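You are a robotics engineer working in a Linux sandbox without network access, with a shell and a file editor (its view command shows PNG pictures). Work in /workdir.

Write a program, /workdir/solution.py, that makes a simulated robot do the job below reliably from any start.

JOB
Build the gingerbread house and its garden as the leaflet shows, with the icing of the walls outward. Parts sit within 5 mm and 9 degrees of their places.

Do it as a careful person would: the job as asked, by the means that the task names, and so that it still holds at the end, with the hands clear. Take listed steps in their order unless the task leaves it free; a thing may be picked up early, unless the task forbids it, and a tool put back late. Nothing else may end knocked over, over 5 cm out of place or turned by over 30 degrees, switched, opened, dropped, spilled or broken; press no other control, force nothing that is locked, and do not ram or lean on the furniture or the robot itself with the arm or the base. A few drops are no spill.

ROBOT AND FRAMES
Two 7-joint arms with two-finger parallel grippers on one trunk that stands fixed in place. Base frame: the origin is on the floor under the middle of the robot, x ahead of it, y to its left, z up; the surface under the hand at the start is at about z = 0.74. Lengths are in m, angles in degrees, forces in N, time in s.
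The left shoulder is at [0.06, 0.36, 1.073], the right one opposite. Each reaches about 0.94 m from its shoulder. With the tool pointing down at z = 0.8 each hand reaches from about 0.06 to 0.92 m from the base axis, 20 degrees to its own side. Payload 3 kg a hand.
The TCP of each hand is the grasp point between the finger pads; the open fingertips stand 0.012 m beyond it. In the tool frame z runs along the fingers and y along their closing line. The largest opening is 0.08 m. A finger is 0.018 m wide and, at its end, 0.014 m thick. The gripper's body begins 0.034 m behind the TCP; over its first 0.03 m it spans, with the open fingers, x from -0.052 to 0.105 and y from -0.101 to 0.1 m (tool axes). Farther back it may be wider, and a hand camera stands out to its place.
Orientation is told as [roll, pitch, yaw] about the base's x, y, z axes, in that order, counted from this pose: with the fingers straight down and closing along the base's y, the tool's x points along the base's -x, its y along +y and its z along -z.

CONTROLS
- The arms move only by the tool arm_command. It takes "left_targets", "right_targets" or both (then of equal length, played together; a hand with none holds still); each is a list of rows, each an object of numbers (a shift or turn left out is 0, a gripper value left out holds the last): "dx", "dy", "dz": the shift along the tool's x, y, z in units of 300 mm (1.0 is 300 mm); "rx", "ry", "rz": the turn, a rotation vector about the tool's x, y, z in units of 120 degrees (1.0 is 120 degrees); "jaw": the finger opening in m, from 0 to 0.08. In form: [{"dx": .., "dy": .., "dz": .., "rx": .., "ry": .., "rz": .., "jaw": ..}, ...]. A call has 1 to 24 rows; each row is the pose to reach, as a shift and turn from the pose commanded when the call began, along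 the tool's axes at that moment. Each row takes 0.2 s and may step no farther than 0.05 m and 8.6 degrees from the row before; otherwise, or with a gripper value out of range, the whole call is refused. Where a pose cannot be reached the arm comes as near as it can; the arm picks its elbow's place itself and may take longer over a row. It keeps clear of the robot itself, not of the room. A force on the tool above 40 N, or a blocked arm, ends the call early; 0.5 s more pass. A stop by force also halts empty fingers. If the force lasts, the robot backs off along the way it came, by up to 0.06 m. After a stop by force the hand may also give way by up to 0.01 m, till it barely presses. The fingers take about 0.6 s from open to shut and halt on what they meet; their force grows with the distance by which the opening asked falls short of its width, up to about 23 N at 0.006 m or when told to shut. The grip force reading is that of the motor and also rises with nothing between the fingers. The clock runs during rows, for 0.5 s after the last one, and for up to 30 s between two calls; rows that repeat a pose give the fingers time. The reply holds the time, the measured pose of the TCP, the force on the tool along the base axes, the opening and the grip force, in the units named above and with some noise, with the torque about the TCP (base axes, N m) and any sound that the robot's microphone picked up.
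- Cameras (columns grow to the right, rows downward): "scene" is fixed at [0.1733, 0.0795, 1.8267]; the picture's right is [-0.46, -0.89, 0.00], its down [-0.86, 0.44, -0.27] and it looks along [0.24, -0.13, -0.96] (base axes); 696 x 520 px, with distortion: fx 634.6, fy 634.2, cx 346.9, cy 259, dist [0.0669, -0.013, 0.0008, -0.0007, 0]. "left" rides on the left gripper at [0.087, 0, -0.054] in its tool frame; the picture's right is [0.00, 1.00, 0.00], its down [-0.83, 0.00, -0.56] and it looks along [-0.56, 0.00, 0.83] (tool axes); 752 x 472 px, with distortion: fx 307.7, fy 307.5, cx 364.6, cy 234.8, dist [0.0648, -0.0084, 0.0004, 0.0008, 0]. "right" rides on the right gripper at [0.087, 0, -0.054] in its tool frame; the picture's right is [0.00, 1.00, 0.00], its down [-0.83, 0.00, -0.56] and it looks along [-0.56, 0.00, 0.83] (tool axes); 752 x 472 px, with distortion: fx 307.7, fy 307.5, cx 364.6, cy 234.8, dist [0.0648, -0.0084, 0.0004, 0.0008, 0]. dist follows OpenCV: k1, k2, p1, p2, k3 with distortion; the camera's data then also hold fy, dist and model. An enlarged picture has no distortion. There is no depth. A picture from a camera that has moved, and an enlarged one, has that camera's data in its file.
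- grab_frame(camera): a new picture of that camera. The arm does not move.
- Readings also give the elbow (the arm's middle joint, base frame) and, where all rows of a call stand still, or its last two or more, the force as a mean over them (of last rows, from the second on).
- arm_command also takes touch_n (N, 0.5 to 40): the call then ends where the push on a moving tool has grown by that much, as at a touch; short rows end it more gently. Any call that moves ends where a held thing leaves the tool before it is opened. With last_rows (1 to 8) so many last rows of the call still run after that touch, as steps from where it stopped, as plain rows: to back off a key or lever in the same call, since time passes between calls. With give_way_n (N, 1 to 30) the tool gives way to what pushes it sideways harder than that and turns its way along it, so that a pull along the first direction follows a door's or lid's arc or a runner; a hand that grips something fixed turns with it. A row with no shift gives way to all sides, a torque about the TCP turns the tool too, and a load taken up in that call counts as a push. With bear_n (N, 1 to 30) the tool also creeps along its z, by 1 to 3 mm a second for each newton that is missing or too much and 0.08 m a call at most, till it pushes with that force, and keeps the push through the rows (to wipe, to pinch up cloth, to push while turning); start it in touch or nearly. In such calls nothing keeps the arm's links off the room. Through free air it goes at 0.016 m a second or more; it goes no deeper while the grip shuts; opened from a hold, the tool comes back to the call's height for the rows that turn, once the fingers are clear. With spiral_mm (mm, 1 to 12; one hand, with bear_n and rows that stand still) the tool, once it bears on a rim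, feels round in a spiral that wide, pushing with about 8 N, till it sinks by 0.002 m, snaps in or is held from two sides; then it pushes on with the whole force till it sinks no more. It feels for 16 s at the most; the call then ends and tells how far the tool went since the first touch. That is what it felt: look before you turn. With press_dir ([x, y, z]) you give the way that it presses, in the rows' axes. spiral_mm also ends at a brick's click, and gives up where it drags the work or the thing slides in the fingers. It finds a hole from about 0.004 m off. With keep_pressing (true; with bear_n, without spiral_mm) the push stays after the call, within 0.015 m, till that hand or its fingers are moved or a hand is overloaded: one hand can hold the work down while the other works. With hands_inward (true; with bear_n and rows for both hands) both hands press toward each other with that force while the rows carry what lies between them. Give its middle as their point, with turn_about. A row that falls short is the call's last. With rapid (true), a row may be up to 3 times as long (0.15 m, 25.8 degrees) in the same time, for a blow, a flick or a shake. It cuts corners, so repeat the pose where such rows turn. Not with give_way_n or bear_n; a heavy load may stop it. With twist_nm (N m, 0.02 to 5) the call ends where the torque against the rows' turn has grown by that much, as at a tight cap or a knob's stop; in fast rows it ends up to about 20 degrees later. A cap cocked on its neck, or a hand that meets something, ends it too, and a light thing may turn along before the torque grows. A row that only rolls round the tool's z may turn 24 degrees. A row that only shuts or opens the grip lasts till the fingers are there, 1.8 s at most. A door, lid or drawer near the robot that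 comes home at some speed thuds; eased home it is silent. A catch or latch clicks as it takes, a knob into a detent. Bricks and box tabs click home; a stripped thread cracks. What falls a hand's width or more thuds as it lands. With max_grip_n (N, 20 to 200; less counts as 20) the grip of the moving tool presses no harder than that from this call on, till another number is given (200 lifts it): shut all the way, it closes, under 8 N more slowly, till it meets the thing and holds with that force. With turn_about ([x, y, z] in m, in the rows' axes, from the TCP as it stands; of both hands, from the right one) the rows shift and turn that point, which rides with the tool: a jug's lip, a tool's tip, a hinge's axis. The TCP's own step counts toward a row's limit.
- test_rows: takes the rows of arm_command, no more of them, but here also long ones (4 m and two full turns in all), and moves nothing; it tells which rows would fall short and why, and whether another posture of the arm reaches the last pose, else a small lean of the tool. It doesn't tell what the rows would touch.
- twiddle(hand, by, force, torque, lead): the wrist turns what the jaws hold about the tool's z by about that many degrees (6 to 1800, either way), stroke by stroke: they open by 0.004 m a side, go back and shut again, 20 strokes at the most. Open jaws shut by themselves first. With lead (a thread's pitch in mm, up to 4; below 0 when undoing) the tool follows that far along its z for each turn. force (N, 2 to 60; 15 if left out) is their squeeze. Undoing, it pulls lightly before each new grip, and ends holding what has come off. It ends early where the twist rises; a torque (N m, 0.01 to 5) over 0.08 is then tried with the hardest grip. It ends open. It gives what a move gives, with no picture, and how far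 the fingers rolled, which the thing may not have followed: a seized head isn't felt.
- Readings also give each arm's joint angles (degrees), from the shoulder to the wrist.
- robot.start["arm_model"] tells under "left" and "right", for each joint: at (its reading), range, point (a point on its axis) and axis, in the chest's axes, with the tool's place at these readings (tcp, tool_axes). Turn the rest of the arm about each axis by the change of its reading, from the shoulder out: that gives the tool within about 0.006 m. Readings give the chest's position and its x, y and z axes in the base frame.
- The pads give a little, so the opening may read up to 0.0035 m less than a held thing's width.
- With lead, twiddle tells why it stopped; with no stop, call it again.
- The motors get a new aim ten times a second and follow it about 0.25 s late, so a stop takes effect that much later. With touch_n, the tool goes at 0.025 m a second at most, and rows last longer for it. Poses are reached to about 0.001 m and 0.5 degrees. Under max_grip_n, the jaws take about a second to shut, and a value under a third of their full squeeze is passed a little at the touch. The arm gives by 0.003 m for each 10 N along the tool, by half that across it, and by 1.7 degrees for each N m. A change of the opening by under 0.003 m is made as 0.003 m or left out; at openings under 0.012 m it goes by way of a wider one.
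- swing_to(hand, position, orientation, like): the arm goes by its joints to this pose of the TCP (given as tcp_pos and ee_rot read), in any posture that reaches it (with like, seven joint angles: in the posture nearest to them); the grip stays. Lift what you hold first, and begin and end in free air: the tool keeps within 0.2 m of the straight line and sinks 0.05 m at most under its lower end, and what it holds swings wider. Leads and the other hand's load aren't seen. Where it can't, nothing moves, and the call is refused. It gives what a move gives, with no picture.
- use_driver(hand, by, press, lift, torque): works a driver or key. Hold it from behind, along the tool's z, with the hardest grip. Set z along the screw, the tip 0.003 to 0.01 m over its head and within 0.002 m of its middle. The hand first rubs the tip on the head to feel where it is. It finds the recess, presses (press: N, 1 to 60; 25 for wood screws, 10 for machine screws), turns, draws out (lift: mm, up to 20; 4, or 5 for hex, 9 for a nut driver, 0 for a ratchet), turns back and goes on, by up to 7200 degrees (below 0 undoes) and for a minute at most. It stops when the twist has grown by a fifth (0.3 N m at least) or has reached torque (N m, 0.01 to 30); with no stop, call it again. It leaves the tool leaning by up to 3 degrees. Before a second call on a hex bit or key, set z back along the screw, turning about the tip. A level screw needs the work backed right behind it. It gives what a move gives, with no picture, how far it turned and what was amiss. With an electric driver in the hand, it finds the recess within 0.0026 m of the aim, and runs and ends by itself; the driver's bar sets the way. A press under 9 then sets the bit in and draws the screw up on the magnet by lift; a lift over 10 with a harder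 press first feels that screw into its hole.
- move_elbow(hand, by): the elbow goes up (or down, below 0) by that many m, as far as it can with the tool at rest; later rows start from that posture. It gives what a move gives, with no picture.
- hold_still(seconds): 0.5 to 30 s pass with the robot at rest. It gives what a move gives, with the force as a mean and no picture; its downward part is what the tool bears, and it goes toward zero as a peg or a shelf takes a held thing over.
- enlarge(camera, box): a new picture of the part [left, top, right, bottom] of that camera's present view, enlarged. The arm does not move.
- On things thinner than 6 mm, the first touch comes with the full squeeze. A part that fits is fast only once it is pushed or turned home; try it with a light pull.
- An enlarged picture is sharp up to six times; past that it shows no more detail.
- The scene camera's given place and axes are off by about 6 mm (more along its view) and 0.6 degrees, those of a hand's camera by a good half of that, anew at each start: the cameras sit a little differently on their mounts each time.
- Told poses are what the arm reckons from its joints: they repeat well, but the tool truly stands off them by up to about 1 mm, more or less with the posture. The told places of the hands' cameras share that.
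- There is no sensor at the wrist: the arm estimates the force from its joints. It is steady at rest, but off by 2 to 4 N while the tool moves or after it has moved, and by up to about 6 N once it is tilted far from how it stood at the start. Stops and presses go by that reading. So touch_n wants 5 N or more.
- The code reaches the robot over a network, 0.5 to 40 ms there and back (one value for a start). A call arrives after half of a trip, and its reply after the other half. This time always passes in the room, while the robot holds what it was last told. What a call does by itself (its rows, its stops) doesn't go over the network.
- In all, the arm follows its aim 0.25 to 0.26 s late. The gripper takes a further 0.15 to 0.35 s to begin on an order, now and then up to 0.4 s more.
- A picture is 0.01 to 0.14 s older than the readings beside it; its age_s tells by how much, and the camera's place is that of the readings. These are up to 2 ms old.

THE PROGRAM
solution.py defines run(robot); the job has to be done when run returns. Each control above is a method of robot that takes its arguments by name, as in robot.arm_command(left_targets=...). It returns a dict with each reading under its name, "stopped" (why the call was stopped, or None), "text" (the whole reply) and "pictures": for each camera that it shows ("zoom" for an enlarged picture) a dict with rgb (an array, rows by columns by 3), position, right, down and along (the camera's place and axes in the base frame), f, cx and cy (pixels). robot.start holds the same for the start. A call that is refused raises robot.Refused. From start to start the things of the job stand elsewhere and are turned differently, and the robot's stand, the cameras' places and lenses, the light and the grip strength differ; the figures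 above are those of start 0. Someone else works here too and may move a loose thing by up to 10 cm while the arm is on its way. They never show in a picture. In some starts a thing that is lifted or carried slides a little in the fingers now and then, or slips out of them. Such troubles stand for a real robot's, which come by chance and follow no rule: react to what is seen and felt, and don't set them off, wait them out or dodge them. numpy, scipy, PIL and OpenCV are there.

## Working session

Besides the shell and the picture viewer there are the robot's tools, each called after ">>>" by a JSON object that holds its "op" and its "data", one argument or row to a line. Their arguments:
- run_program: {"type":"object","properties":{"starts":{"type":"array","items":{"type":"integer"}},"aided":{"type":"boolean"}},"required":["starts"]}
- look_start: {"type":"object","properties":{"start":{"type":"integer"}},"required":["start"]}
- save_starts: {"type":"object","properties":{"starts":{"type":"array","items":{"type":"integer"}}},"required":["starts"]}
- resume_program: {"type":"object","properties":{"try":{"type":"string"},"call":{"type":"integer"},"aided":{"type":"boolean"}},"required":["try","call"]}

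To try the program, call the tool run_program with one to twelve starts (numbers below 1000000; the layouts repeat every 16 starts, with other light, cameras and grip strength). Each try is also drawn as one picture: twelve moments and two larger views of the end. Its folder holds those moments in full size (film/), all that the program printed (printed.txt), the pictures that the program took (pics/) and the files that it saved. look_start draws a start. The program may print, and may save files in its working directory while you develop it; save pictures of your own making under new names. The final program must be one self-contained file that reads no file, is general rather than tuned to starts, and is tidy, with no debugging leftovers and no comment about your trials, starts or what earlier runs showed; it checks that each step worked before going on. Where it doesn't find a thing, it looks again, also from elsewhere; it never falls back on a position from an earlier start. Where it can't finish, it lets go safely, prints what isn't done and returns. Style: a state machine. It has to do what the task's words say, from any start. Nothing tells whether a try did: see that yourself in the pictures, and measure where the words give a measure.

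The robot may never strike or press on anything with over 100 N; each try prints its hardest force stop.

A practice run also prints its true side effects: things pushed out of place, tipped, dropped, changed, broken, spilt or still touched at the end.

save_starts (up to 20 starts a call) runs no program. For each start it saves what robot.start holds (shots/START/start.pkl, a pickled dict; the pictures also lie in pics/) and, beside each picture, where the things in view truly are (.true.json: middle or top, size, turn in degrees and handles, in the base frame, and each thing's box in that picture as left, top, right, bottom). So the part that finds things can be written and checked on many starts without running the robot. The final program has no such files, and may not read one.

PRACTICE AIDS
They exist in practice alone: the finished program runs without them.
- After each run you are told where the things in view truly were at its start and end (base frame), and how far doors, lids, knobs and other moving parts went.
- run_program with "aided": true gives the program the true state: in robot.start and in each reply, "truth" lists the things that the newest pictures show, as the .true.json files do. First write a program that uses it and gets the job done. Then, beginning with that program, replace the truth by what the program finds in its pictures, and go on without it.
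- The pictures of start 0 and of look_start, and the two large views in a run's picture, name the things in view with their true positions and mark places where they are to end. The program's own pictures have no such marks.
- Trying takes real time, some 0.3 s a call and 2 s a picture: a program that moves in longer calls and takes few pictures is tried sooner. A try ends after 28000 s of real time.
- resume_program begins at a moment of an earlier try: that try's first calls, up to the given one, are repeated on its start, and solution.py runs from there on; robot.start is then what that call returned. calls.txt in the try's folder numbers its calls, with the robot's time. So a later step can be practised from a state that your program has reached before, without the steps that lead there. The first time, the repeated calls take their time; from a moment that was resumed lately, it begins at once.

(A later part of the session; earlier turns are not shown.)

```bash
cd /workdir; cat dev/src/65_world.py | head -330
```

```text
# ---------------------------------------------------------------------------------------- world

class World:
    """What is believed about the things on the table, and the looks that keep the belief true."""

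    TABLE = ((150, 950), (-750, 750))
    OVERLOOKS = ((480, 240, 1120), (400, 300, 1200), (560, 200, 1180))
    GAUGE_VIEWS = ((0, 0), (45, 39), (-45, 44), (-135, 34), (-90, 4), (-90, 35), (90, 30))
    STANDING = (1.5, 1.5, 0.5, 1.5, 1.0, 1.5)

    def __init__(self, rig):
        self.rig, self.arms = rig, rig.arms
        self.base, self.rack, self.board = self.slabs = [Body(BASE), Body(RACK), Body(BOARD)]
        self.parts, self.leaflets, self.table = [], [], 740.0

    def scene(self, *without):
        return [body for body in self.slabs + self.parts if body.pose is not None and body not in without]

    def unbuilt(self):
        return [part for part in self.parts if part.step is None]

    def waiting(self):
        """The parts that are in sight, not held and not yet built in."""
        return [part for part in self.unbuilt() if part.pose is not None and all(part is not arm.load for arm in self.arms)]

    def floor(self, points):
        return ground(points, self.slabs, self.table)

    def relief(self, *without, extra=(), way=UP):
        beside = [] if self.rack.pose is None else [Body(NEIGHBOURS, self.rack.pose)]
        return Relief([*self.scene(*without), *self.leaflets, *beside, *extra], self.table, way)

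    def planner(self, arm):
        return Planner(arm, self.relief(arm.load))

    def nearest_arms(self, point):
        return self.arms if point[1] > self.base.centre[1] else self.arms[::-1]

    def shift(self, slab, pose):
        """Believes the slab to be at the pose, with all that stands in it."""
        for part in self.scene(*self.slabs):
            if part.slab is slab:
                part.pose = pose @ inverse(slab.pose) @ part.pose
        slab.pose = pose

    def park(self, arm):
        """Takes the arm out of the way, up and to its own side; the other one first if that is the only way."""
        for mover in (arm, arm.other, arm):
            rest = frame((350, 540 * mover.side, 1120), rz=20 * mover.side) @ DOWN
            if (norm(offset(mover.tool, rest)) < 20 or self.planner(mover).go(rest)) and mover is arm:
                return
        raise Setback(f"no free way for the {arm.name} arm")

    def bring(self, arm, tool, joints):
        """Travels with an arm, after taking the other one away if it stands in the way."""
        planner = self.planner(arm)
        if planner.slack(joints[None], True).any() or not planner.way(arm.joints, joints):
            self.park(arm.other)
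        if not planner.visit([(tool, joints)]):
            self.park(arm.other)
            if not planner.go(tool):
                raise Setback(f"no free way for the {arm.name} arm")

    def overlook(self):
        """Views from high above, and the rough poses of the base, the rack and the board in them."""
        views, known = [], self.base.pose is not None
        yaws = heading(self.base.pose[:3, 0]) + np.arange(-45, 46, 3) if known else range(0, 360, 3)
        for x, y, z in self.OVERLOOKS:
            for arm in self.arms:
                self.planner(arm).go(frame((x, y * arm.side, z), ry=20) @ DOWN)
            views += [arm.look() for arm in self.arms]
            base = match_template(views, WHITE, self.table + BASE_HEIGHT, slab_template(BASE), self.TABLE, 4, yaws)
            trays = match_template(views, WOOD | GINGER, self.table + TRAY_HEIGHT, slab_template(RACK), self.TABLE, 4,
                                   range(-180, 0, 3), 2)
            found = base + sorted(trays, key=lambda peak: -peak[1][1, 3])
            if min(score for score, _ in found) > (0.15 if known else 0.3):
                return views, [fit(Body(slab.shape, pose), views, [], SLIDING, (12, 6, 4)).pose
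                               for slab, (_, pose) in zip(self.slabs, found)]
        raise Setback("the base, the rack and the board were not all found")

    def recheck(self):
        """Looks whether the base, the rack or the board has been moved, and follows it.  Returns whether one has."""
        moves = [(slab, pose) for slab, pose in zip(self.slabs, self.overlook()[1])
                 if norm(offset(slab.pose, pose) / (6, 6, 20, 9, 9, 2.5)) > 1]
        for slab, pose in moves:
            self.shift(slab, pose)
        for slab, _ in moves:
            self.sweep(slab.centre, self.waiting())
        return bool(moves)

    def gauge(self, arm):
        """Views of the empty base from several sides, each with the base's fit in it."""
        shots, planner = [], self.planner(arm)
        for yaw, slant in self.GAUGE_VIEWS:
            tool = planner.aimed(self.base.pose[:3, 3], 270, yaw * arm.side, slant)
            if len(shots) < 5 and planner.go(tool):
                view = arm.look()
                found = fit(self.base, [view], [], (10, 10, 8, 0.7, 0.7, 3), (12, 6, 3))
                found = fit(Body(BASE, found.pose), [view], [], FREE, (2, 1.5))
                if found.quality > 0.4:
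                    shots.append((view, found))
        if len(shots) < 3:
            raise Setback(f"the {arm.name} camera did not see the base well")
        return shots

    def survey(self):
        """Finds the slabs, calibrates the cameras on the base and then finds the leaflets and the parts."""
        self.parts = []
        views, (self.base.pose, self.rack.pose, self.board.pose) = self.overlook()
        views = dict(zip(views, itertools.cycle(self.arms)))
        back = moved(self.base.pose, BASE.corners)[:, 0].max()
        self.leaflets = [Body(LEAFLET, frame((back + 20, y, self.table), rz=-90)) for y in (-460, 0, 460)]
        shots = []
        for arm in self.arms[::-1]:
            self.park(arm.other)
            shots += [(arm, view, found) for view, found in self.gauge(arm)]
        mounts, shifts, self.base.pose = calibrate([(self.arms.index(arm), view.pose, found) for arm, view, found in shots],
                                                   self.base.pose)
        self.table = self.base.pose[2, 3] - BASE_HEIGHT
        self.rack.pose[2, 3] = self.board.pose[2, 3] = self.table + TRAY_HEIGHT
        views.update({view: arm for arm, view, _ in shots})
        for arm, mount, shift in zip(self.arms, mounts, shifts):
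            whites = [view.tint(moved(found.pose, BASE.core * (1, 1, 0))) for by, view, found in shots if by is arm]
            gain = 1 / np.median(whites, 0)
            arm.mount, arm.shift, arm.gain = arm.mount @ mount, arm.shift + shift, arm.gain * gain
            for view in (view for view, by in views.items() if by is arm):
                view.pose, view.rgb, view.maps = shifted(view.pose @ mount, shift), view.rgb * np.float32(gain), {}
        peaks = match_template(list(views), WHITE, self.table, leaflet_template, ((back - 40, 1000), (-700, 900)), 4,
                               range(-130, -50, 2), 2)
        self.leaflets = [Body(LEAFLET, pose) for score, pose in peaks if score > 0.55] or self.leaflets
        for slab, kit in ((self.rack, RACK_PARTS), (self.board, BOARD_PARTS)):
            self.parts += [Part(kind, None if home is None else slab, None if home is None else slab.pose @ home)
                           for kind, home in kit]
        self.sweep(self.rack.centre, self.parts[:len(RACK_PARTS)])
        self.sweep(self.board.centre, self.parts[len(RACK_PARTS):])

    def sweep(self, place, parts):
        """Looks over a place from three sides, and finds the slab that is nearest to it and the parts anew."""
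        slab = min(self.slabs, key=lambda slab: norm(slab.centre - place))
        middle = np.r_[place[:2], slab.pose[2, 3]] + (-20, 25 * (slab is self.board), 0)
        points = middle + box((-120, 0, 120), (-150, 0, 150), (25,))
        views = self.views_of(points, self.scene(), 3, (320,), (5, 30), None)
        self.follow(slab, views, 0 if slab is not self.base else 1)
        self.locate(parts, views, middle)

    def locate(self, parts, views, middle, reach=260):
        """Checks the parts against the views, and searches round the middle for those that are not where they were."""
        def shown(part):
            return sum(view.sees(part.marks, self.scene(part), 8).mean() for view in views) > 1.2

        missed = {}
        for part in parts:
            if part.pose is not None and shown(part):
                found = self.fit_part(part, views)
                if found.quality > (0.25 if part.slab else 0.5):
                    part.pose = found.pose
                else:
                    missed[part], part.pose, part.slab = Part(part.kind, part.slab, part.pose), None, None
        for part in parts * 2:
            if part.pose is None:
                self.find(part, views, middle, reach)
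        for part in parts:
            if part.pose is not None:
                self.face(part, views)
            elif part in missed and not shown(missed[part]):
                part.pose, part.slab = missed[part].pose, missed[part].slab

    def pry(self, part):
        """Looks closely at the spot where there was a trace of a lost part."""
        spot, radius = part.trace, part.shape.radius
        points = spot + box((-radius, 0, radius), (-radius, 0, radius), (8,))
        self.locate([part], self.views_of(points, self.scene(), 3, (230, 290), (12, 30, 48), radius + 60), spot, radius + 30)

    def vacancies(self, kind):
        """The empty places that are meant for parts of a kind, each as its slab and the pose of a part in it."""
        taken = [part.pose[:3, 3] for part in self.scene(*self.slabs) if part.kind is kind]
        kits = (self.rack, RACK_PARTS), (self.board, BOARD_PARTS), (self.base, [step[:2] for step in STEPS])
        places = [(slab, slab.pose @ home) for slab, kit in kits for owner, home in kit if owner is kind and home is not None]
        return [(slab, pose) for slab, pose in places if all(norm(place - pose[:3, 3]) > 10 for place in taken)]

    def find(self, part, views, middle, reach):
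        """Looks for a lost part in the empty places that are meant for it, and then all round the middle."""
        for slab, pose in self.vacancies(part.kind):
            found = self.fit_part(Part(part.kind, slab, pose), views)
            if found.quality > 0.55:
                part.pose, part.slab = found.pose, slab
                return
        if (found := self.discover(part, views, middle, reach)) and found.quality > 0.55:
            part.pose = found.pose
            part.slab = self.holder(part)

    def discover(self, part, views, middle, reach):
        """The best fit of a loose part anywhere round the middle, or None.  A roof panel may lie on its red knob."""
        top = 130 if norm((middle - self.base.centre)[:2]) < 130 else 90
        area = np.r_[middle[:2] - reach, self.table + 3], np.r_[middle[:2] + reach, self.table + top]
        colours, fits, part.trace = list(dict.fromkeys(part.shape.colours)), [], None
        for choice in [colours] + [[GINGER]] * (part.kind is ROOF_PANEL):
            if not any(found.quality > 0.7 for found in fits):
                search = Search(part.kind, choice, views, self.scene(part), self.floor)
                seeds = search.seeds(area, 6)
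                part.trace = seeds[0] if seeds else part.trace
                fits += search.fits(seeds)[:1]
        best = max(fits, key=lambda found: found.quality, default=None)
        return best and self.fit_loose(part, views, best.pose)

    def holder(self, part):
        """The slab in which the part stands, or None."""
        if part.kind.depth > 10 and part.pose[2, 2] > 0.97:
            for slab in self.slabs:
                foot = moved(inverse(slab.pose), part.foot)
                if foot[2] < -7 and (np.abs(foot[:2]) < slab.shape.corners[:, :2].max(0) - 8).all():
                    return slab
        return None

    def face(self, part, views):
        """Believes a wall to be turned round if the views show its icing on the other side."""
        if part.shape in (GABLE, WALL):
            front, back = (sum(view.icing(Body(part.shape, part.pose @ spin), self.scene(part)) for view in views)
                           for spin in part.shape.spins)
            if back > front + 15:
                part.pose = part.pose @ HALF_TURN

    def fit_part(self, part, views):
        """The fit of a part near where it is believed to be, standing in its hole or lying loose."""
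        if part.slab is None:
            return self.fit_loose(part, views, part.pose)
        if not part.kind.depth:
            return self.judge(part, views)
        spread = self.STANDING if part.shape.colours[0] == GINGER else (1.5, 1.5, 0.7, 3, 3, 20)
        return fit(part, views, self.scene(part), spread, axes=part.mouth)

    def fit_loose(self, part, views, pose):
        """The fit of a loose part near a pose.  On the white base, the lollipop's stick has no outline to go by."""
        scene = self.scene(part)
        found = refine(part.kind, pose, views, scene, self.floor)
        if part.kind is LOLLY and ground(found.pose[:3, 3], [self.base], 0.0):
            flat = shifted(LOLLY.rests[0], (*found.pose[:2, 3], self.base.pose[2, 3]))
            flat = refine(LOLLY, swivelled(flat, views, scene), views, scene, self.floor)
            found = flat if flat.quality > found.quality - 0.1 else found
            return found._replace(pose=swivelled(found.pose, views, scene))
        return found

    def gather(self, views, count, middle, radius, distances, slants, worth, witness=None):
        """Adds views of a place until there are count of them, each from the viewpoint that is then worth most.

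        They are taken by the nearer arm if it can, or else by the witness, a planner for the arm that holds nothing.
        """
        for arm in [witness.arm] if witness else sorted(self.nearest_arms(middle), key=lambda arm: bool(arm.load)):
            if len(views) < count and not witness:
                self.park(arm.other)
            planner = witness or self.planner(arm)
            while len(views) < count and planner.visit(planner.viewpoints(middle, distances, slants, worth)):
                views.append(arm.look(middle if radius else None, radius))

    def views_of(self, points, scene, count, distances, slants, radius):
        """Views that show most of the points, from different sides."""
        views, middle = [], points.mean(0)

        def worth(camera):
            apart = min([angle(middle - camera.origin, middle - view.origin) for view in views], default=0)
            return 4 * camera.sees(points, scene, 8).mean() + 2 * ramp(apart, 0, 60)

        self.gather(views, count, middle, radius, distances, slants, worth)
        if len(views) < 2:
            raise Setback("a place cannot be looked at")
        return views

    def study(self, part):
        """Close views of a part from different sides."""
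        return self.views_of(part.marks, self.scene(part), 2, (210, 270), (15, 35, 50), part.shape.radius + 25)

    def examine(self, part, view, witness=None):
        """Two views, corrected by the base, that add most to what a given view tells about a part; and that view."""
        views, scene, point, told = [view] if view else [], self.scene(part) + self.leaflets, part.foot, {}

        def worth(camera):
            told.update({seen: seen.information(part, scene, point) for seen in views if seen not in told})
            known = np.diag([3.0, 3, 3, 6, 6, 6]) ** 2
            known = inverse(inverse(known) + sum(told.values()) + camera.information(part, scene, point))
            return -1.5 * np.log(np.diag(known) @ (1, 1, 0.4, 0.1, 0.1, 0.05 * (len(part.kind.spins) <= 2)))

        stations = ((300, 380, 460), (45, 57, 68)) if witness else ((230, 300), (20, 40, 58))
        self.gather(views, len(views) + 2, (part.centre + point) / 2, part.shape.radius + 45, *stations, worth, witness)
        for seen in views[bool(view):]:
            self.anchor(seen, point)
        return views[::-1]

    def anchor(self, view, point):
        """Corrects the view's pose by the base as it shows round a point, and returns the correction."""
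        found = fit(self.base, [view], self.scene(self.base), (1, 1, 0.7, 0.03, 0.03, 0.15), (3, 2, 1.5), frame(point))
        correction = self.base.pose @ inverse(found.pose)
        view.pose = correction @ view.pose
        return correction

    def follow(self, slab, views, least=1):
        """Follows a slab that was pushed a little, by more than least.  Returns whether the views show it there."""
        found = fit(slab, views, self.scene(slab), (5, 5, 0.7, 0.03, 0.03, 1.5), (10, 5, 2.5, 1.5))
        change, quality = offset(slab.pose, found.pose), found.quality if len(views) > 1 else found.last
        if quality > 0.4 and max(norm(change[:2]) / 2, abs(change[5]) / 0.8) > least:
            self.shift(slab, slab.pose @ frame((*change[:2], 0), rz=change[5]))
        return quality > 0.4

    def judge(self, part, views):
        """The fit of a part that should be built in."""
        if part.pegged:
            return fit_either(part, views, self.scene(part), (0.5, 0.5, 1, 1.5, 1.5, 3), (0.7, 0.7, 4, 6, 6, 10), 0.05, part.mouth)
        return fit_either(part, views, self.scene(part), (0.7, 0.7, 1, 0.8, 0.8, 1.2), (3, 3, 4, 5, 5, 6),
                          0.2 if part.shape.radius < 20 else 0.08)

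    def in_place(self, pose, step, strict):
        """Whether a part at the pose has done the step; strictly, with a margin for the errors of the eye."""
        place = self.base.pose @ step.goal
        shift, turn = difference(step.kind.shape, pose, place)
        return ((shift < 3.8 and turn < 6 if strict else shift < 5 and turn < 9)
                and (len(step.kind.spins) > 1 or pose[:3, 1] @ place[:3, 1] > 0))


class Strategy:
    """Decides by which arm and grip a part is moved, and where it is laid down in between if one grip will not do."""

    def __init__(self, world):
        self.world = world

    def goal(self, step):
        base = self.world.base
        return Target(base.pose @ shifted(step.goal, (step.aside, 0, 0)), base, step.kind.depth, step.kind.drops, step)

    def planners(self, part, relief):
```

```bash
cd /workdir; cat dev/src/65_world.py | tail -n +331; awk '/^11 CHOOSE/{f=1} /^12 /{f=0} f' runs/044_start50/log.txt | grep -v '^   #' | grep -v REFUSED | cut -c1-170 | head -70
```

```text
        return [Planner(arm, relief) for arm in self.world.nearest_arms(part.centre)]

    @staticmethod
    def cheapest(planners, kind, pickings, target, bound=np.inf):
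        """The best plan of the nearer arm, unless the other has a much better one; or None."""
        plan = planners[0].plan(kind, pickings, target, bound)
        if not plan or plan.cost > 5:
            return planners[1].plan(kind, pickings, target, plan.cost - 1.5 if plan else bound) or plan
        return plan

    def direct(self, part, target):
        """The plan for bringing the part to the target with one grip, or None."""
        relief = self.world.relief(part)
        return self.cheapest(self.planners(part, relief), part.kind, relief.pickings(part, part.kind.holds), target)

    def ways(self, part):
        """The ways by which a hand may come down to a part: straight and, near the house, leaning away from it."""
        outward = (part.centre - moved(self.world.base.pose, HOUSE))[:2]
        return [UP] + [UP + 0.8 * frame(rz=heading(outward) + yaw)[:3, 0] for yaw in (0, 40, -40) if norm(outward) < 120]

    def pickings(self, part):
        """The part's own holds by which it can be taken; and then a choice of all holds, by all ways."""
        yield self.world.relief(part).pickings(part, part.kind.holds)
        grips, sorts = part.kind.holds + chance_holds(part.kind.shape), {}
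        found = [picking for way in self.ways(part) for picking in self.world.relief(part, way=way).pickings(part, grips)]
        for hold, stances in sorted(found, key=lambda picking: picking[0].cost + picking[1][0].cost):
            sorts.setdefault(tuple(np.round(hold.tool[:3] * (2, 2, 2, 0.04)).ravel()), (hold, stances))
        yield list(sorts.values())[:60]

    def route(self, part, target, shun):
        """The plan for the part's next move toward the target or, with a part to shun, only out of the way; or None."""
        planners = self.planners(part, self.world.relief(part))
        for pickings in filter(None, self.pickings(part)):
            plan = None if shun else self.cheapest(planners, part.kind, pickings, target)
            if not plan or plan.cost > 9:
                if part.kind.depth > 10 and not (shun or part.slab):
                    plan = self.relay(planners, part, pickings, target, plan.cost if plan else np.inf) or plan
                if part.detours < 7 and (part.pegged or not (plan and plan.relay)):
                    plan = self.detour(planners, part, pickings, target, shun, plan.cost + 1 if plan else np.inf) or plan
            if plan:
                return plan
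        return None

    def shelves(self, part, rest, shun):
        """Targets at which the part could be set on the board, the roomiest first; shun is a part to keep away from."""
        board, others = self.world.board, [other for other in self.world.waiting() if other is not part]
        spots = moved(board.pose, box(range(-90, 91, 15), range(-120, 121, 15), (0,)))
        room = np.full(len(spots), 100.0)
        for other in others:
            tall = other is shun or other.marks[:, 2].max() > board.pose[2, 3] + 35
            room = np.minimum(room, norm(spots[:, None, :2] - other.marks[:, :2]).min(1) - 40 * tall)
        room -= norm(spots - board.centre) / 5
        relief, rest = self.world.relief(part), shifted(rest, -moved(rest, part.shape.centre) * (1, 1, 0))
        yaws, used = range(0, 360, 360 if len(part.kind.spins) > 2 and rest[2, 2] > 0.99 else 45), []
        for spot in spots[np.argsort(-room)]:
            if len(used) < 4 and all(norm(spot - other) >= 55 for other in used):
                poses = np.array([frame(spot, rz=heading(board.pose[:3, 0]) + yaw) @ rest for yaw in yaws])
                points = moved(poses, part.shape.skin)
                fits = ((np.abs(moved(inverse(board.pose), points)[..., :2]) < (112, 147)).all((1, 2))
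                        & (relief.clearance(points + 9 * UP) >= 8))
                used += [spot] * bool(fits.any())
                yield from map(Target, poses[fits])

    def refuge(self, arm, width, origin):
        """Where the held part can be put down again: in the hole that it came from, or else on the board."""
        part, planner = arm.load, self.world.planner(arm)
        stages = itertools.chain([origin] if origin else [], *(self.shelves(part, rest, None) for rest in part.layings()))
        for stage in stages:
            if planner.best_stance(planner.relief.placings(part.kind, inverse(arm.held), width, stage)):
                return stage
        raise Setback("there is no place to put the part down")

    def detour(self, planners, part, pickings, target, shun, bound):
        """The plan for setting the part down so that it is easy to bring to the target from there; or None.

        It is set on the board or, if it is pegged and due, stood in its own hole at another turn.
        Where no stage leads on at once, it may still be worth bringing the part out into the open.
        """
        kind, relief, best = part.kind, planners[0].relief, None
        usable = [hold for hold in kind.holds if relief.placings(kind, hold.tool, hold.width, target)]
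        dead_end = 30 if shun or not part.slab else np.inf
        for rank, rest in enumerate(part.layings() if usable or shun else ()):
            steady = rank < len(kind.layings or kind.rests)
            if (best and bound < 30) or (not steady and (best or bound < dead_end)):
                break
            stages = list(self.shelves(part, rest, shun))
            if part.pegged and not (shun or part.slab or rank):
                stages += [Target(target.pose @ frame(rz=yaw), target.slab, target.depth, target.drops)
                           for yaw in range(45, 360 // len(kind.spins), 45)]
            for stage in stages:
                plan = self.cheapest(planners, kind, pickings, stage, bound)
                if not plan or (best and bound < 30 and best.cost < plan.cost + 0.5 and not stage.slab
                                and norm(best.target.pose[:3, 3] - stage.pose[:3, 3]) > 50):
                    continue
                onward = relief.pickings(Part(kind, stage.slab, stage.pose), usable * steady)
                onward = self.cheapest(planners, kind, onward, target, bound - plan.cost)
                total = plan.cost + (onward.cost if onward else dead_end + 4 * rank)
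                if total < bound:
                    bound, best = total, plan
        return best

    def relay(self, planners, part, pickings, target, bound):
        """The plans of two hands: one lifts a fallen part and offers it upright, the other takes it on.  Or None."""
        world, best = self.world, None
        for giver, taker in (planners, planners[::-1]):
            slab = world.rack if taker.arm.side > 0 else world.board
            for (hold, stances), yaw in itertools.product(pickings, range(0, 360, 30)):
                pose = frame((*slab.centre[:2], world.table + 230), rz=yaw)
                tool = pose @ hold.tool
                if tool[1, 2] * taker.arm.side < 0.8 or tool[2, 0] > 0 or hold.cost + stances[0].cost >= bound:
                    continue
                pick, posture = giver.best_stance(stances), giver.posture(tool)
                if pick and posture:
                    cost = 3 + hold.cost + pick.cost + posture[0] / 2
                    beside = Relief(hand_bodies(tool, hold.width), world.table)
                    takings = beside.pickings(Part(part.kind, slab, pose), part.kind.holds, WIDE_GAPS)
                    if onward := taker.plan(part.kind, takings, target, bound - cost):
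                        bound = cost + onward.cost
                        best = Plan(bound, giver.arm, hold, pick, target, Relay(tool, posture[1], onward))
        return best

    def within_reach(self, part, *without, extra=(), bound=11):
        """Whether the part could be gripped by one of its own holds, with some things taken away and others added."""
        relief = self.world.relief(part, *without, extra=extra)
        planners = self.planners(part, relief)
        return any(planner.best_stance(stances, bound - hold.cost)
                   for hold, stances in relief.pickings(part, part.kind.holds) for planner in planners)

    def obstacle(self, part):
        """The loose or pegged part that has to be moved before this one can be gripped or else dragged; or None."""
        near = sorted((other for other in self.world.waiting()
                       if other is not part and other.detours < 2 and other.slab is not self.world.rack),
                      key=lambda other: norm(other.centre - part.centre) + 100 * (other.kind is CANDY_CANE))[:5]
        for frees, counts in ((self.within_reach, (1, 2, 3)), (self.drag, (0, 1))):
            for group in itertools.chain(*(itertools.combinations(near, count) for count in counts)):
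                if frees(part, *group) and (not group or any(map(self.within_reach, group))):
                    return next(filter(self.within_reach, group), None)
        return None

    def slides(self, part, *without):
        """The straight paths along the ground after which a part would be easier to grip, each after what it gains.

        The part may turn and sway a little to get past things, and may go down a step.
        A path has to gain at its last two stations, since a pushed part lags behind.
        """
        world, relief, marks = self.world, self.world.relief(part, *without), part.marks
        fixed = world.relief(part, *without, *(other for other in world.waiting() if not other.slab))
        middle, fallen = marks.mean(0), part.tipped(1)
        skin, grips = moved(part.pose, part.shape.skin) - middle, part.kind.holds[::1 + len(part.kind.holds) // 90]
        front = min(middle[0], *(moved(slab.pose, slab.shape.corners)[:, 0].min() - 30 for slab in world.slabs))
        yaws = [heading(slab.pose[:3, 0]) + yaw for slab in world.slabs for yaw in range(0, 360, 90)
                if norm(slab.centre - middle) < 220]

        def overlap(poses):
            points = moved(poses, skin)
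            return (fixed.height(points) > points[..., 2] + 2.5).sum(-1)

        def trouble(pose, lying):
            pickings = relief.pickings(Part(part.kind, None, lying), grips)
            return (min([14] + [hold.cost + stances[0].cost for hold, stances in pickings])
                    + 15 * relief.crowding(moved(pose, marks - middle), world.floor(pose[:3, 3])))

        at_first, sunk = trouble(frame(middle), part.pose), overlap(frame(middle))
        for yaw in [*range(0, 360, 20), *yaws]:
            path, pose, before = np.outer(range(8, 150, 8), frame(rz=yaw)[:3, 0]), frame(middle), np.inf
            sways = sorted(itertools.product((0, 2, -2, 4, -4), (0, 5, -5)), key=lambda sway: norm(sway))
            for count, shift in enumerate(path, 1):
                poses = np.array([shifted(pose, path[0] + side / 8 * np.cross(UP, path[0])) @ frame(rz=turn) for side, turn in sways])
                fits = np.flatnonzero(overlap(poses) <= sunk)
                if not fits.size or middle[0] + shift[0] < front or norm((pose := poses[fits[0]])[:3, 3] - middle - shift) > 14:
                    break
                if count == 1 or count % 2 == 0:
                    floor = world.floor(pose[:3, 3])
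                    after = trouble(pose, raised(pose, floor - middle[2]) @ fallen) + 3 * (floor < world.floor(middle) - 5)
                    gain, before = at_first - max(before, after) - count / 12, after
                    if gain > 0:
                        yield gain, path[:count]

    def drag(self, part, *without):
        """How the shut fingers can slide a part free, by a push on its side or else pressed on its top; or None."""
        world, best, bound = self.world, None, np.inf
        slides = [] if part.slab else sorted(self.slides(part, *without), key=lambda slide: -slide[0])
        reliefs = [(world.relief(part, *without, way=way), world.relief(*without, way=way)) for way in self.ways(part)]
        planners = self.planners(part, reliefs[0][0])

        @cache
        def starts(*push):
            tools, costs = contacts(part, np.array(push))
            found = []
            for relief, with_part in reliefs:
                room = relief.hand_clearance(shifted(tools, 5 * np.array(push)), 0)
                index = np.argsort(costs + tightness(room))[:min(150, (room >= 0.9).sum())]
                if index.size and (index := index[with_part.hand_clearance(tools[index], 0) >= 0.9][:60]).size:
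                    found.append((relief, tools[index], costs[index] + norm(relief.way - UP) - 3 * push[2], room[index]))
            return found

        for gain, path in slides:
            for push in (unit(path[0]), -UP) if 1 - gain < bound else ():
                for relief, tools, costs, room in starts(*push):
                    if (costs + tightness(room)).min() - gain >= bound:
                        continue
                    least = np.min([room, *(relief.hand_clearance(shifted(tools, 5 * push + shift), 0) for shift in path)], 0)
                    totals = costs + tightness(least) - gain
                    stances = [Stance(totals[k], tools[k], relief.way) for k in np.argsort(totals)]
                    for planner in planners:
                        if stance := planner.best_stance(stances, bound - 0.5):
                            best, bound = Drag(planner.arm, stance, push, path[-1]), stance.cost
        return best

    def hindrance(self, step, needed):
        """A loose part to move before the step, as it lies on the base or would be hard to grip afterwards; or None."""
        world, built = self.world, Body(step.kind.shape, self.goal(step).pose)
        loose = [part for part in world.waiting() if not part.slab]
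        for part in loose:
            if part is needed or part.detours > 1:
                continue
            if ground(part.centre, [world.base], 0.0):
                return part
            if (part.kind is step.kind or part.detours or norm(part.centre - built.centre) > 220
                    or self.within_reach(part, *loose, extra=[built], bound=7)):
                continue
            if self.within_reach(part, *loose, bound=7) or (
                    not self.within_reach(part, *loose, extra=[built])
                    and (self.within_reach(part, *loose) or not self.within_reach(part, *world.waiting()))):
                return part
        return None
11 CHOOSE call 630 clock 1996
11 STUDY call 630 clock 1996
      at [ 411.7 -178.7  745.7   90.3   -0.1  150.4] rivals []
      at [ 411.7 -178.7  745.7   90.3   -0.1  150.4] rivals []
   cpu 5.4
11 PLAN call 640 clock 2028
   cpu 23.6
   lollipop right cost 8.6 w 4.4 hold [  0.    9.5 -27.  -90.  -90.    0. ] gap 7 tool [ 398.4 -202.1  755.3    0.1    0.3   60.4]
   NOTE relay
11 PICK call 640 clock 2028
   opening 3.2 squeeze 5 width 4.4
11 HAND_OVER call 650 clock 2082
11 CARRY call 661 clock 2114
   cpu 4.3
   cost 0.9 gap 7 drop 0 height 46 tool [527.5  49.9 808.1  -0.   -0.  -90. ]
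11 ALIGN call 664 clock 2147
11 MEASURE call 666 clock 2148
   held [ 0.4 -0.9  2.1  0.3  2.   0.3]
11 ALIGN call 676 clock 2178
11 ALIGN call 680 clock 2189
11 SEAT call 682 clock 2190
   STOP 684 arm_command row 13 (left hand): the force on the tool changed by as much as was asked; the commanded pose now lies on the row's line, as far along as the tool
11 RELEASE call 688 clock 2201
11 VERIFY call 692 clock 2210
   SETBACK the part does not sit in its place
   cpu 3.2
11 RECOVER call 704 clock 2247
11 CHOOSE call 707 clock 2256
11 STUDY call 707 clock 2256
11 PLAN call 714 clock 2271
   lollipop left cost 1.7 w 10 hold [   4.    0.    4.    0.    0. -180.] gap 7 tool [523.7  57.3 806.9   6.2  -8.9 -90. ]
11 PICK call 714 clock 2271
   opening 9.1 squeeze 14 width 10
11 CARRY call 722 clock 2302
   cost 0.8 gap 7 drop 0 height 46 tool [527.5  49.9 808.1  -0.   -0.  -90. ]
11 ALIGN call 724 clock 2309
11 MEASURE call 726 clock 2310
   held [ 2.5 -0.1  1.1 -0.   4.   1.4]
11 ALIGN call 736 clock 2343
11 ALIGN call 740 clock 2354
11 SEAT call 742 clock 2356
   STOP 744 arm_command row 7 (left hand): the force on the tool changed by as much as was asked; the commanded pose now lies on the row's line, as far along as the tool 
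11 RELEASE call 749 clock 2370
11 VERIFY call 753 clock 2379
   SETBACK the part does not sit in its place
   cpu 3.2
11 RECOVER call 765 clock 2408
11 CHOOSE call 768 clock 2417
11 STUDY call 768 clock 2417
      at [527.   35.5 801.    0.4 -16.2  88.9] rivals []
      at [529.6  29.1 774.8   0.6  77.2  88.9] rivals []
      at [529.6  29.1 774.8   0.6  77.2  88.9] rivals []
      at [526.7  33.  802.4  -0.7 -45.8  89.8] rivals []
      at [516.6  39.2 814.9  48.4 -33.   -7. ] rivals []
   cpu 7.3
11 PLAN call 775 clock 2435
   cpu 5.8
   lollipop left cost 10.1 w 10 hold [ -4.   0.   4.   0. -65.   0.] gap 7 tool [526.7  38.7 802.5  -1.4  69.2  88. ]
   NOTE detour(lollipop in hole)
11 PICK call 775 clock 2435
   opening 9.0 squeeze 16 width 10
11 CARRY call 785 clock 2488
   cost 7.3 gap 7 drop 8 height 46 tool [523.5  45.9 808.1  -0.  -65.   -0. ]
11 ALIGN call 799 clock 2546
11 MEASURE call 801 clock 2548
   cpu 3.5
   held [0. 0. 0. 0. 0. 0.]
11 ALIGN call 810 clock 2582
11 ALIGN call 814 clock 2593
11 SEAT call 816 clock 2594
```

```bash
cd /workdir/dev; cat show.py | head -30; grep -E '^   #' ../runs/044_start50/log.txt | awk '$1>="#440" && $1<="#483"' | grep LOLLI | cut -c1-190; python show.py 044_start50 660 675 691 699 703 713 760 764 774
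```

```text
"""show.py RUN idx idx ... : overlays of recorded fits -> pics/a.png ; 'f' prefix = full picture"""
from off import *
import glob,sol
def load(run):
    d=glob.glob(f'/workdir/runs/*{run}')[-1]; return d,pickle.load(open(d+'/rec.pkl','rb'))
def unpack(L): return [Body(getattr(sol,n),p) for n,p in L]
def views(d,r):
    out=[]
    for v in r['views']:
        calls=[l.split() for l in open(d+'/calls.txt') if l[0].isdigit()]
        k=[int(l[0]) for l in calls if l[3] in('grab_frame','enlarge')].index(v['n'])
        f=sorted((g for g in glob.glob(d+'/pics/*.png') if '/000_' not in g),key=lambda g:int(os.path.basename(g).split('_')[0]))[k]
        p=dict(rgb=cv2.imread(f)[...,::-1],f=v['focus'][0],fy=v['focus'][1],cx=v['middle'][0]+.5,cy=v['middle'][1]+.5,dist=v['lens'])
        out.append(View(p,v['pose'],unpack(v['hands']),v['gain'])); out[-1].n=v['n']
    return out
if __name__=='__main__':
    ims=[];full=False
    for a in sys.argv[1:]:
        if 'start' in a: d,R=load(a); continue
        full=a[0]=='f'; k=int(a.lstrip('f')); r=R['rec'][k]; sh=getattr(sol,r['name']); b=Body(sh.squashed(*r['sq']) if r.get('sq') else sh,r['pose']); sc=unpack(r['scene'])
        for v in views(d,r):
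            im=draw(v,[b]+sc,[b]+sc) if full else draw(v,[b],sc,crop=b,size=380)
            ims.append(label(im,f"#{k} {r['who']} {r['name']} v{v.n} q{r['q']:.2f}"))
    grid(ims,2 if full else min(4,len(ims)))
   #441 measure LOLLIPOP v[736, 732, 729] q=0.76/0.57 s124 d=[ 2.5 -0.1  1.1 -0.   4.   1.4]
   #442 measure LOLLIPOP v[736, 732, 729] q=0.80/0.67 s126 d=[ 2.3 -0.2  7.9 -0.   4.   1.2]
   #443 measure LOLLIPOP v[736, 732, 729] q=0.45/0.42 s66 d=[ 1.4  0.1  4.9 -0.1  1.6 -0.6]
   #444 measure LOLLIPOP v[736, 732, 729] q=0.73/0.54 s122 d=[  4.3  -0.2   0.8  -0.2 -27.9   1.6]
   #445 measure LOLLIPOP v[736, 732, 729] q=0.75/0.57 s123 d=[  5.6  -0.1  -0.2  -0.1 -12.9   1.5]
   #446 measure LOLLIPOP v[736, 732, 729] q=0.75/0.57 s123 d=[ 2.9 -0.2 -0.3  0.1 21.   1.6]
   #447 measure LOLLIPOP v[736, 732, 729] q=0.65/0.61 s51 d=[ 1.5  0.2  1.   0.5 -8.2 -1.4]
   #450 has_turned LOLLIPOP v[738] q=0.54/0.54 s15 d=[-0.3 -0.   0.  -0.1  0.  -0.1]
   #451 rival LOLLIPOP v[738] q=0.64/0.64 s18 d=[ 1.3 -0.1 -1.  -0.1 -1.2 -0.2]
   #452 rival LOLLIPOP v[738] q=0.58/0.58 s16 d=[ 0.6 -0.1 -1.7 -0.1 -2.8 -0.1]
   #453 rival LOLLIPOP v[738] q=0.66/0.66 s18 d=[-1.5 -0.1 -0.3  0.   4.2 -0. ]
   #454 rival LOLLIPOP v[738] q=0.71/0.71 s20 d=[-2.1 -0.1  0.4  0.2  9.9  0. ]
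   #457 has_turned LOLLIPOP v[742] q=0.54/0.54 s15 d=[-0.4 -0.1  0.2 -0.1  0.  -0.1]
   #458 rival LOLLIPOP v[742] q=0.51/0.51 s14 d=[ 1.3 -0.  -0.8 -0.1 -1.5 -0.1]
   #459 rival LOLLIPOP v[742] q=0.66/0.66 s18 d=[ 1.  -0.1 -1.9 -0.2 -7.8 -0.2]
   #460 rival LOLLIPOP v[742] q=0.55/0.55 s15 d=[ 0.  -0.  -1.9 -0.1 -0.1 -0. ]
   #461 rival LOLLIPOP v[742] q=0.54/0.54 s15 d=[-0.6  0.  -1.  -0.1  1.5 -0. ]
   #465 has_turned LOLLIPOP v[749, 747] q=0.60/0.49 s30 d=[ 0.   0.1  0.3 -0.   0.  -0.2]
   #466 rival LOLLIPOP v[749, 747] q=0.68/0.59 s33 d=[ 0.7  0.1  0.1  0.  -0.2 -0.3]
   #467 rival LOLLIPOP v[749, 747] q=0.60/0.47 s30 d=[ 1.   0.1  0.2 -0.  -0.8 -0.2]
   #468 rival LOLLIPOP v[749, 747] q=0.62/0.51 s32 d=[-0.5  0.1  0.9 -0.   3.2 -0.2]
   #469 rival LOLLIPOP v[749, 747] q=0.57/0.47 s31 d=[-0.7  0.1  1.3  0.   5.8 -0.1]
   #473 judge LOLLIPOP v[757, 755] q=0.47/0.48 s30 d=[-4.   0.2 -1.1 -0.4 -4.4  0.1]
   #474 judge LOLLIPOP v[757, 755] q=0.71/0.78 s45 d=[-10.2   0.5  -2.3  -0.2 -13.   -2.4]
   #477 judge LOLLIPOP v[765, 762, 755] q=0.26/0.43 s23 d=[-3.1  0.4 -0.5 -0.5 -3.4 -1.8]
   #478 judge LOLLIPOP v[765, 762, 755] q=0.62/0.81 s56 d=[-12.6   0.3  -1.8  -0.6 -16.2  -0.1]
   #479 refine LOLLIPOP v[771, 775] q=0.45/0.16 s28 d=[ 1.8  0.3 -1.8  0.7 -0.  -1. ]
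   #480 refine LOLLIPOP v[771, 775] q=0.31/0.00 s19 d=[ -3.5   9.9   4.4 -18.7  -1.2 -87.9]
   #481 refine LOLLIPOP v[771, 775] q=0.31/0.00 s19 d=[ -4.2  10.   -5.6 -19.6  -0.3 -87.7]
   #482 refine LOLLIPOP v[771, 775] q=0.58/0.50 s38 d=[-0.1 -0.   0.   0.4 -0.  -0.1]
   #483 refine LOLLIPOP v[771, 775] q=0.10/0.02 s8 d=[ -9.3  50.   -7.2 -44.  -24.1  26.9]
```

```bash
cd /workdir/dev; python show.py 044_start50 441 478 482; grep -n "LOLLIPOP\|^def lolli" -A3 src/20_shapes.py | head -30
```

```text
166:LOLLIPOP = Shape([(moved(frame(rx=90), turned([(13, -5), (15, -3), (15, 3), (13, 5)], 28)), YELLOW),
167-                  (turned([(1.2, -58), (2.2, -56.8), (2.2, -14)], 10), WHITE)], spins=2)
168-GUMDROP_PROFILE = [(8.5, 0), (9, 1), (8.6, 14), (7.8, 17.5), (6.2, 20)]
169-RED_GUMDROP = Shape([(turned(GUMDROP_PROFILE), RED)], spins=24)
```

View /workdir/pics/a.png

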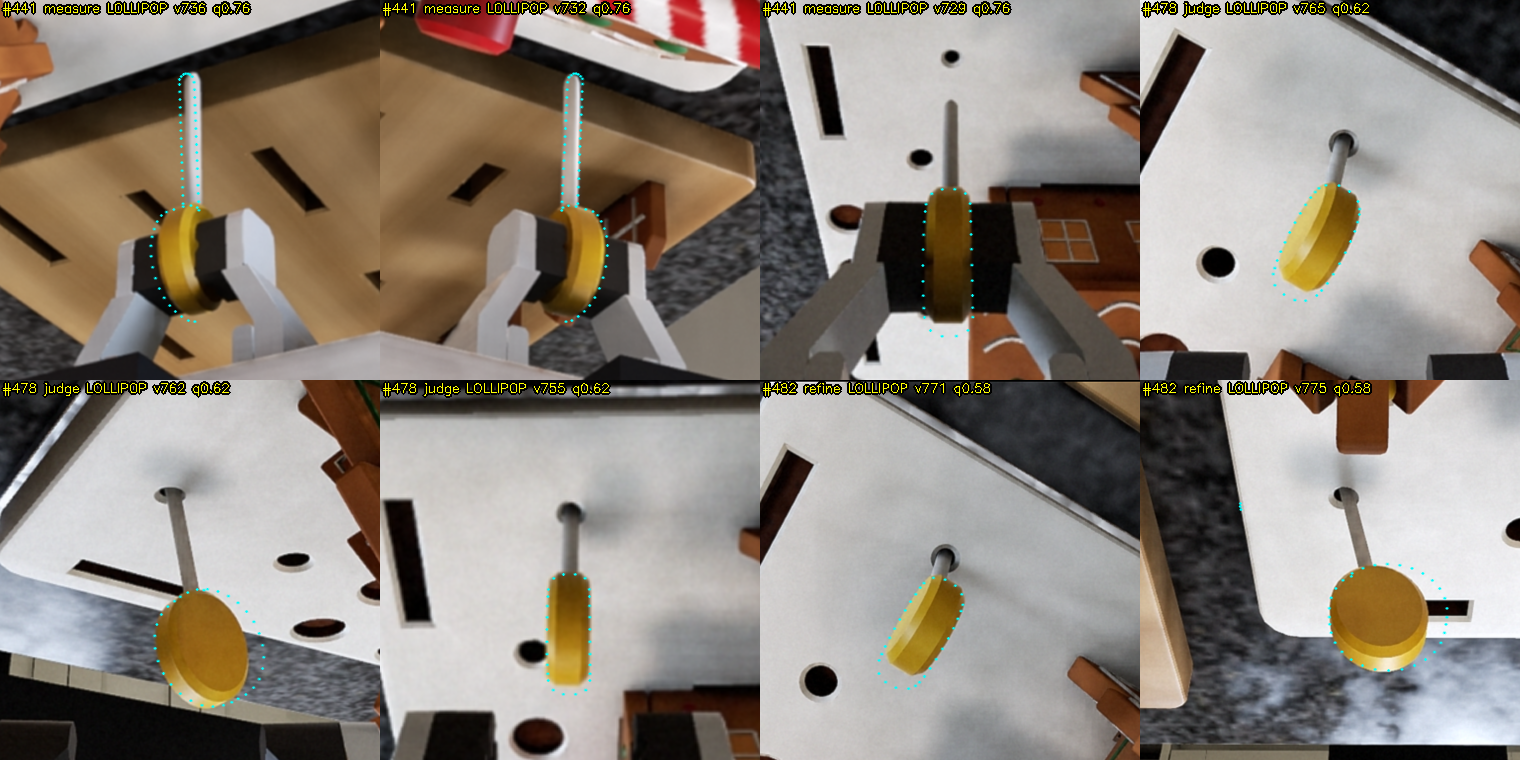

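```bash
cd /workdir/dev; awk '/^11 CHOOSE/{f=1} /^11 RECOVER/{f=0} f' ../runs/044_start50/log.txt | grep -E 'LOLLI|^11' | grep -v rival | cut -c1-190 | head -40; sed -n '/^ *64[0-9] /p;/^ *65[0-9] /p;/^ *66[0-3] /p' ../runs/044_start50/calls.txt | cut -c1-150
```

```text
11 CHOOSE call 630 clock 1996
11 STUDY call 630 clock 1996
   #385 refine LOLLIPOP v[635, 640] q=0.65/0.35 s93 d=[ 0.4 -2.4  0.2  2.2 -0.2 14.3]
   #386 refine LOLLIPOP v[635, 640] q=0.65/0.35 s92 d=[ 0.  -0.2 -0.  -1.  -0.1 -1.4]
11 PLAN call 640 clock 2028
11 PICK call 640 clock 2028
   #387 approach LOLLIPOP v[646] q=1.00/1.00 s76 d=[ 0.3  0.3 -0.5 -0.2  0.2 -0. ]
11 HAND_OVER call 650 clock 2082
11 CARRY call 661 clock 2114
11 ALIGN call 664 clock 2147
   #390 has_turned LOLLIPOP v[666] q=0.16/0.16 s5 d=[-0.2  0.1  0.5 -0.   0.1 -0. ]
11 MEASURE call 666 clock 2148
   #397 measure LOLLIPOP v[676, 672, 669] q=0.68/0.39 s114 d=[ 0.4 -0.9  2.1  0.3  2.   0.3]
   #398 measure LOLLIPOP v[676, 672, 669] q=0.67/0.40 s114 d=[ 1.1 -0.7  8.1  0.3  2.   1.5]
   #399 measure LOLLIPOP v[676, 672, 669] q=0.32/0.04 s58 d=[-0.2  0.1  3.3  0.2 -0.2 -0.2]
   #400 measure LOLLIPOP v[676, 672, 669] q=0.67/0.41 s111 d=[  3.1  -1.1   0.4   1.9 -29.8  -3.1]
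   #401 measure LOLLIPOP v[676, 672, 669] q=0.66/0.38 s111 d=[  2.1  -1.    0.8   1.5 -14.9  -3.9]
   #402 measure LOLLIPOP v[676, 672, 669] q=0.67/0.41 s111 d=[ 0.4 -1.1  2.4 -0.1 19.  -3.7]
   #403 measure LOLLIPOP v[676, 672, 669] q=0.55/0.43 s43 d=[  0.8   1.    3.3   3.4 -23.    2. ]
11 ALIGN call 676 clock 2178
   #406 has_turned LOLLIPOP v[678] q=0.40/0.40 s8 d=[-0.1 -0.9 -0.1 -0.1  0.  -0.1]
11 ALIGN call 680 clock 2189
   #410 has_turned LOLLIPOP v[682] q=0.39/0.39 s9 d=[-0.1 -1.  -0.  -0.   0.  -0.1]
11 SEAT call 682 clock 2190
   #414 has_turned LOLLIPOP v[688, 686] q=0.58/0.38 s27 d=[ 0.6 -0.8 -0.3  0.1  0.  -0.3]
11 RELEASE call 688 clock 2201
11 VERIFY call 692 clock 2210
   #422 judge LOLLIPOP v[696, 694] q=0.03/0.03 s2 d=[-0.6  1.6 -0.3 -1.8 -0.7  0.8]
   #423 judge LOLLIPOP v[696, 694] q=0.76/0.68 s53 d=[ 7.3  4.   0.2 -3.9  8.9 -4.7]
   #426 judge LOLLIPOP v[704, 701, 694] q=0.26/0.29 s24 d=[ 2.8  3.1 -0.6 -3.2  3.1  3.1]
   #427 judge LOLLIPOP v[704, 701, 694] q=0.57/0.64 s52 d=[ 6.5  3.5 -1.  -3.7  8.4 -0.9]
11 CHOOSE call 707 clock 2256
11 STUDY call 707 clock 2256
   #428 fit_part LOLLIPOP v[710, 714] q=0.59/0.47 s36 d=[ 0.3 -0.2  0.5 -2.6  0.4  1.3]
11 PLAN call 714 clock 2271
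11 PICK call 714 clock 2271
   #429 approach LOLLIPOP v[718] q=0.65/0.65 s19 d=[-1.  -0.3 -0.2  0.2 -0.1  0.8]
11 CARRY call 722 clock 2302
11 ALIGN call 724 clock 2309
   #432 has_turned LOLLIPOP v[726] q=0.54/0.54 s15 d=[-0.1  0.   0.1 -0.   0.  -0. ]
640 2028.7 s enlarge
641 2060.2 s arm_command
642 2064.3 s arm_command
643 2067.1 s swing_to
644 2069.8 s swing_to
645 2071.3 s hold_still
646 2071.8 s enlarge
647 2074.3 s arm_command
648 2076.7 s arm_command
649 2079.5 s arm_command
650 2081.7 s arm_command
651 2084.7 s arm_command
652 2089.1 s swing_to
653 2091.3 s arm_command
654 2093.6 s arm_command
655 2097.0 s swing_to
656 2099.9 s arm_command
657 2104.9 s arm_command
658 2106.8 s arm_command
659 2108.5 s arm_command
660 2111.7 s arm_command
661 2114.2 s arm_command
662 2140.3 s swing_to
663 2143.3 s swing_to
```

```bash
cd /workdir/dev; python show.py 044_start50 386 387 397 423 428; grep -n "def squashed" -A12 src/20_shapes.py; awk '/^11 CHOOSE/{f=1} /^11 CARRY/{f=0} f' ../runs/044_start50/log.txt | head -0; cat ../runs/044_start50/printed.txt | head
```

```text
65:    def squashed(self, axis, ratio):
66-        """The shape as it is when pressed to a share of its width along an axis."""
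67-        return Shape([(corners + (ratio - 1) * np.outer((corners - self.centre) @ axis, axis), colour)
68-                      for corners, colour in zip(self.pieces, self.colours)], spins=len(self.spins))
69-
70-    @cached_property
71-    def skin(self):
72-        """The corners, and points along the edges and over the faces."""
73-        faces = [along(start, end, 5.0) for hull in self.hulls for a, b, c in hull.points[hull.simplices]
74-                 for start, end in zip(np.linspace(a, b, 24), np.linspace(a, c, 24))]
75-        return np.vstack([thinned(self.corners, 2.0), thinned(self.rim.point, 3.5), thinned(np.vstack(faces), 8.0)])
76-
77-
```

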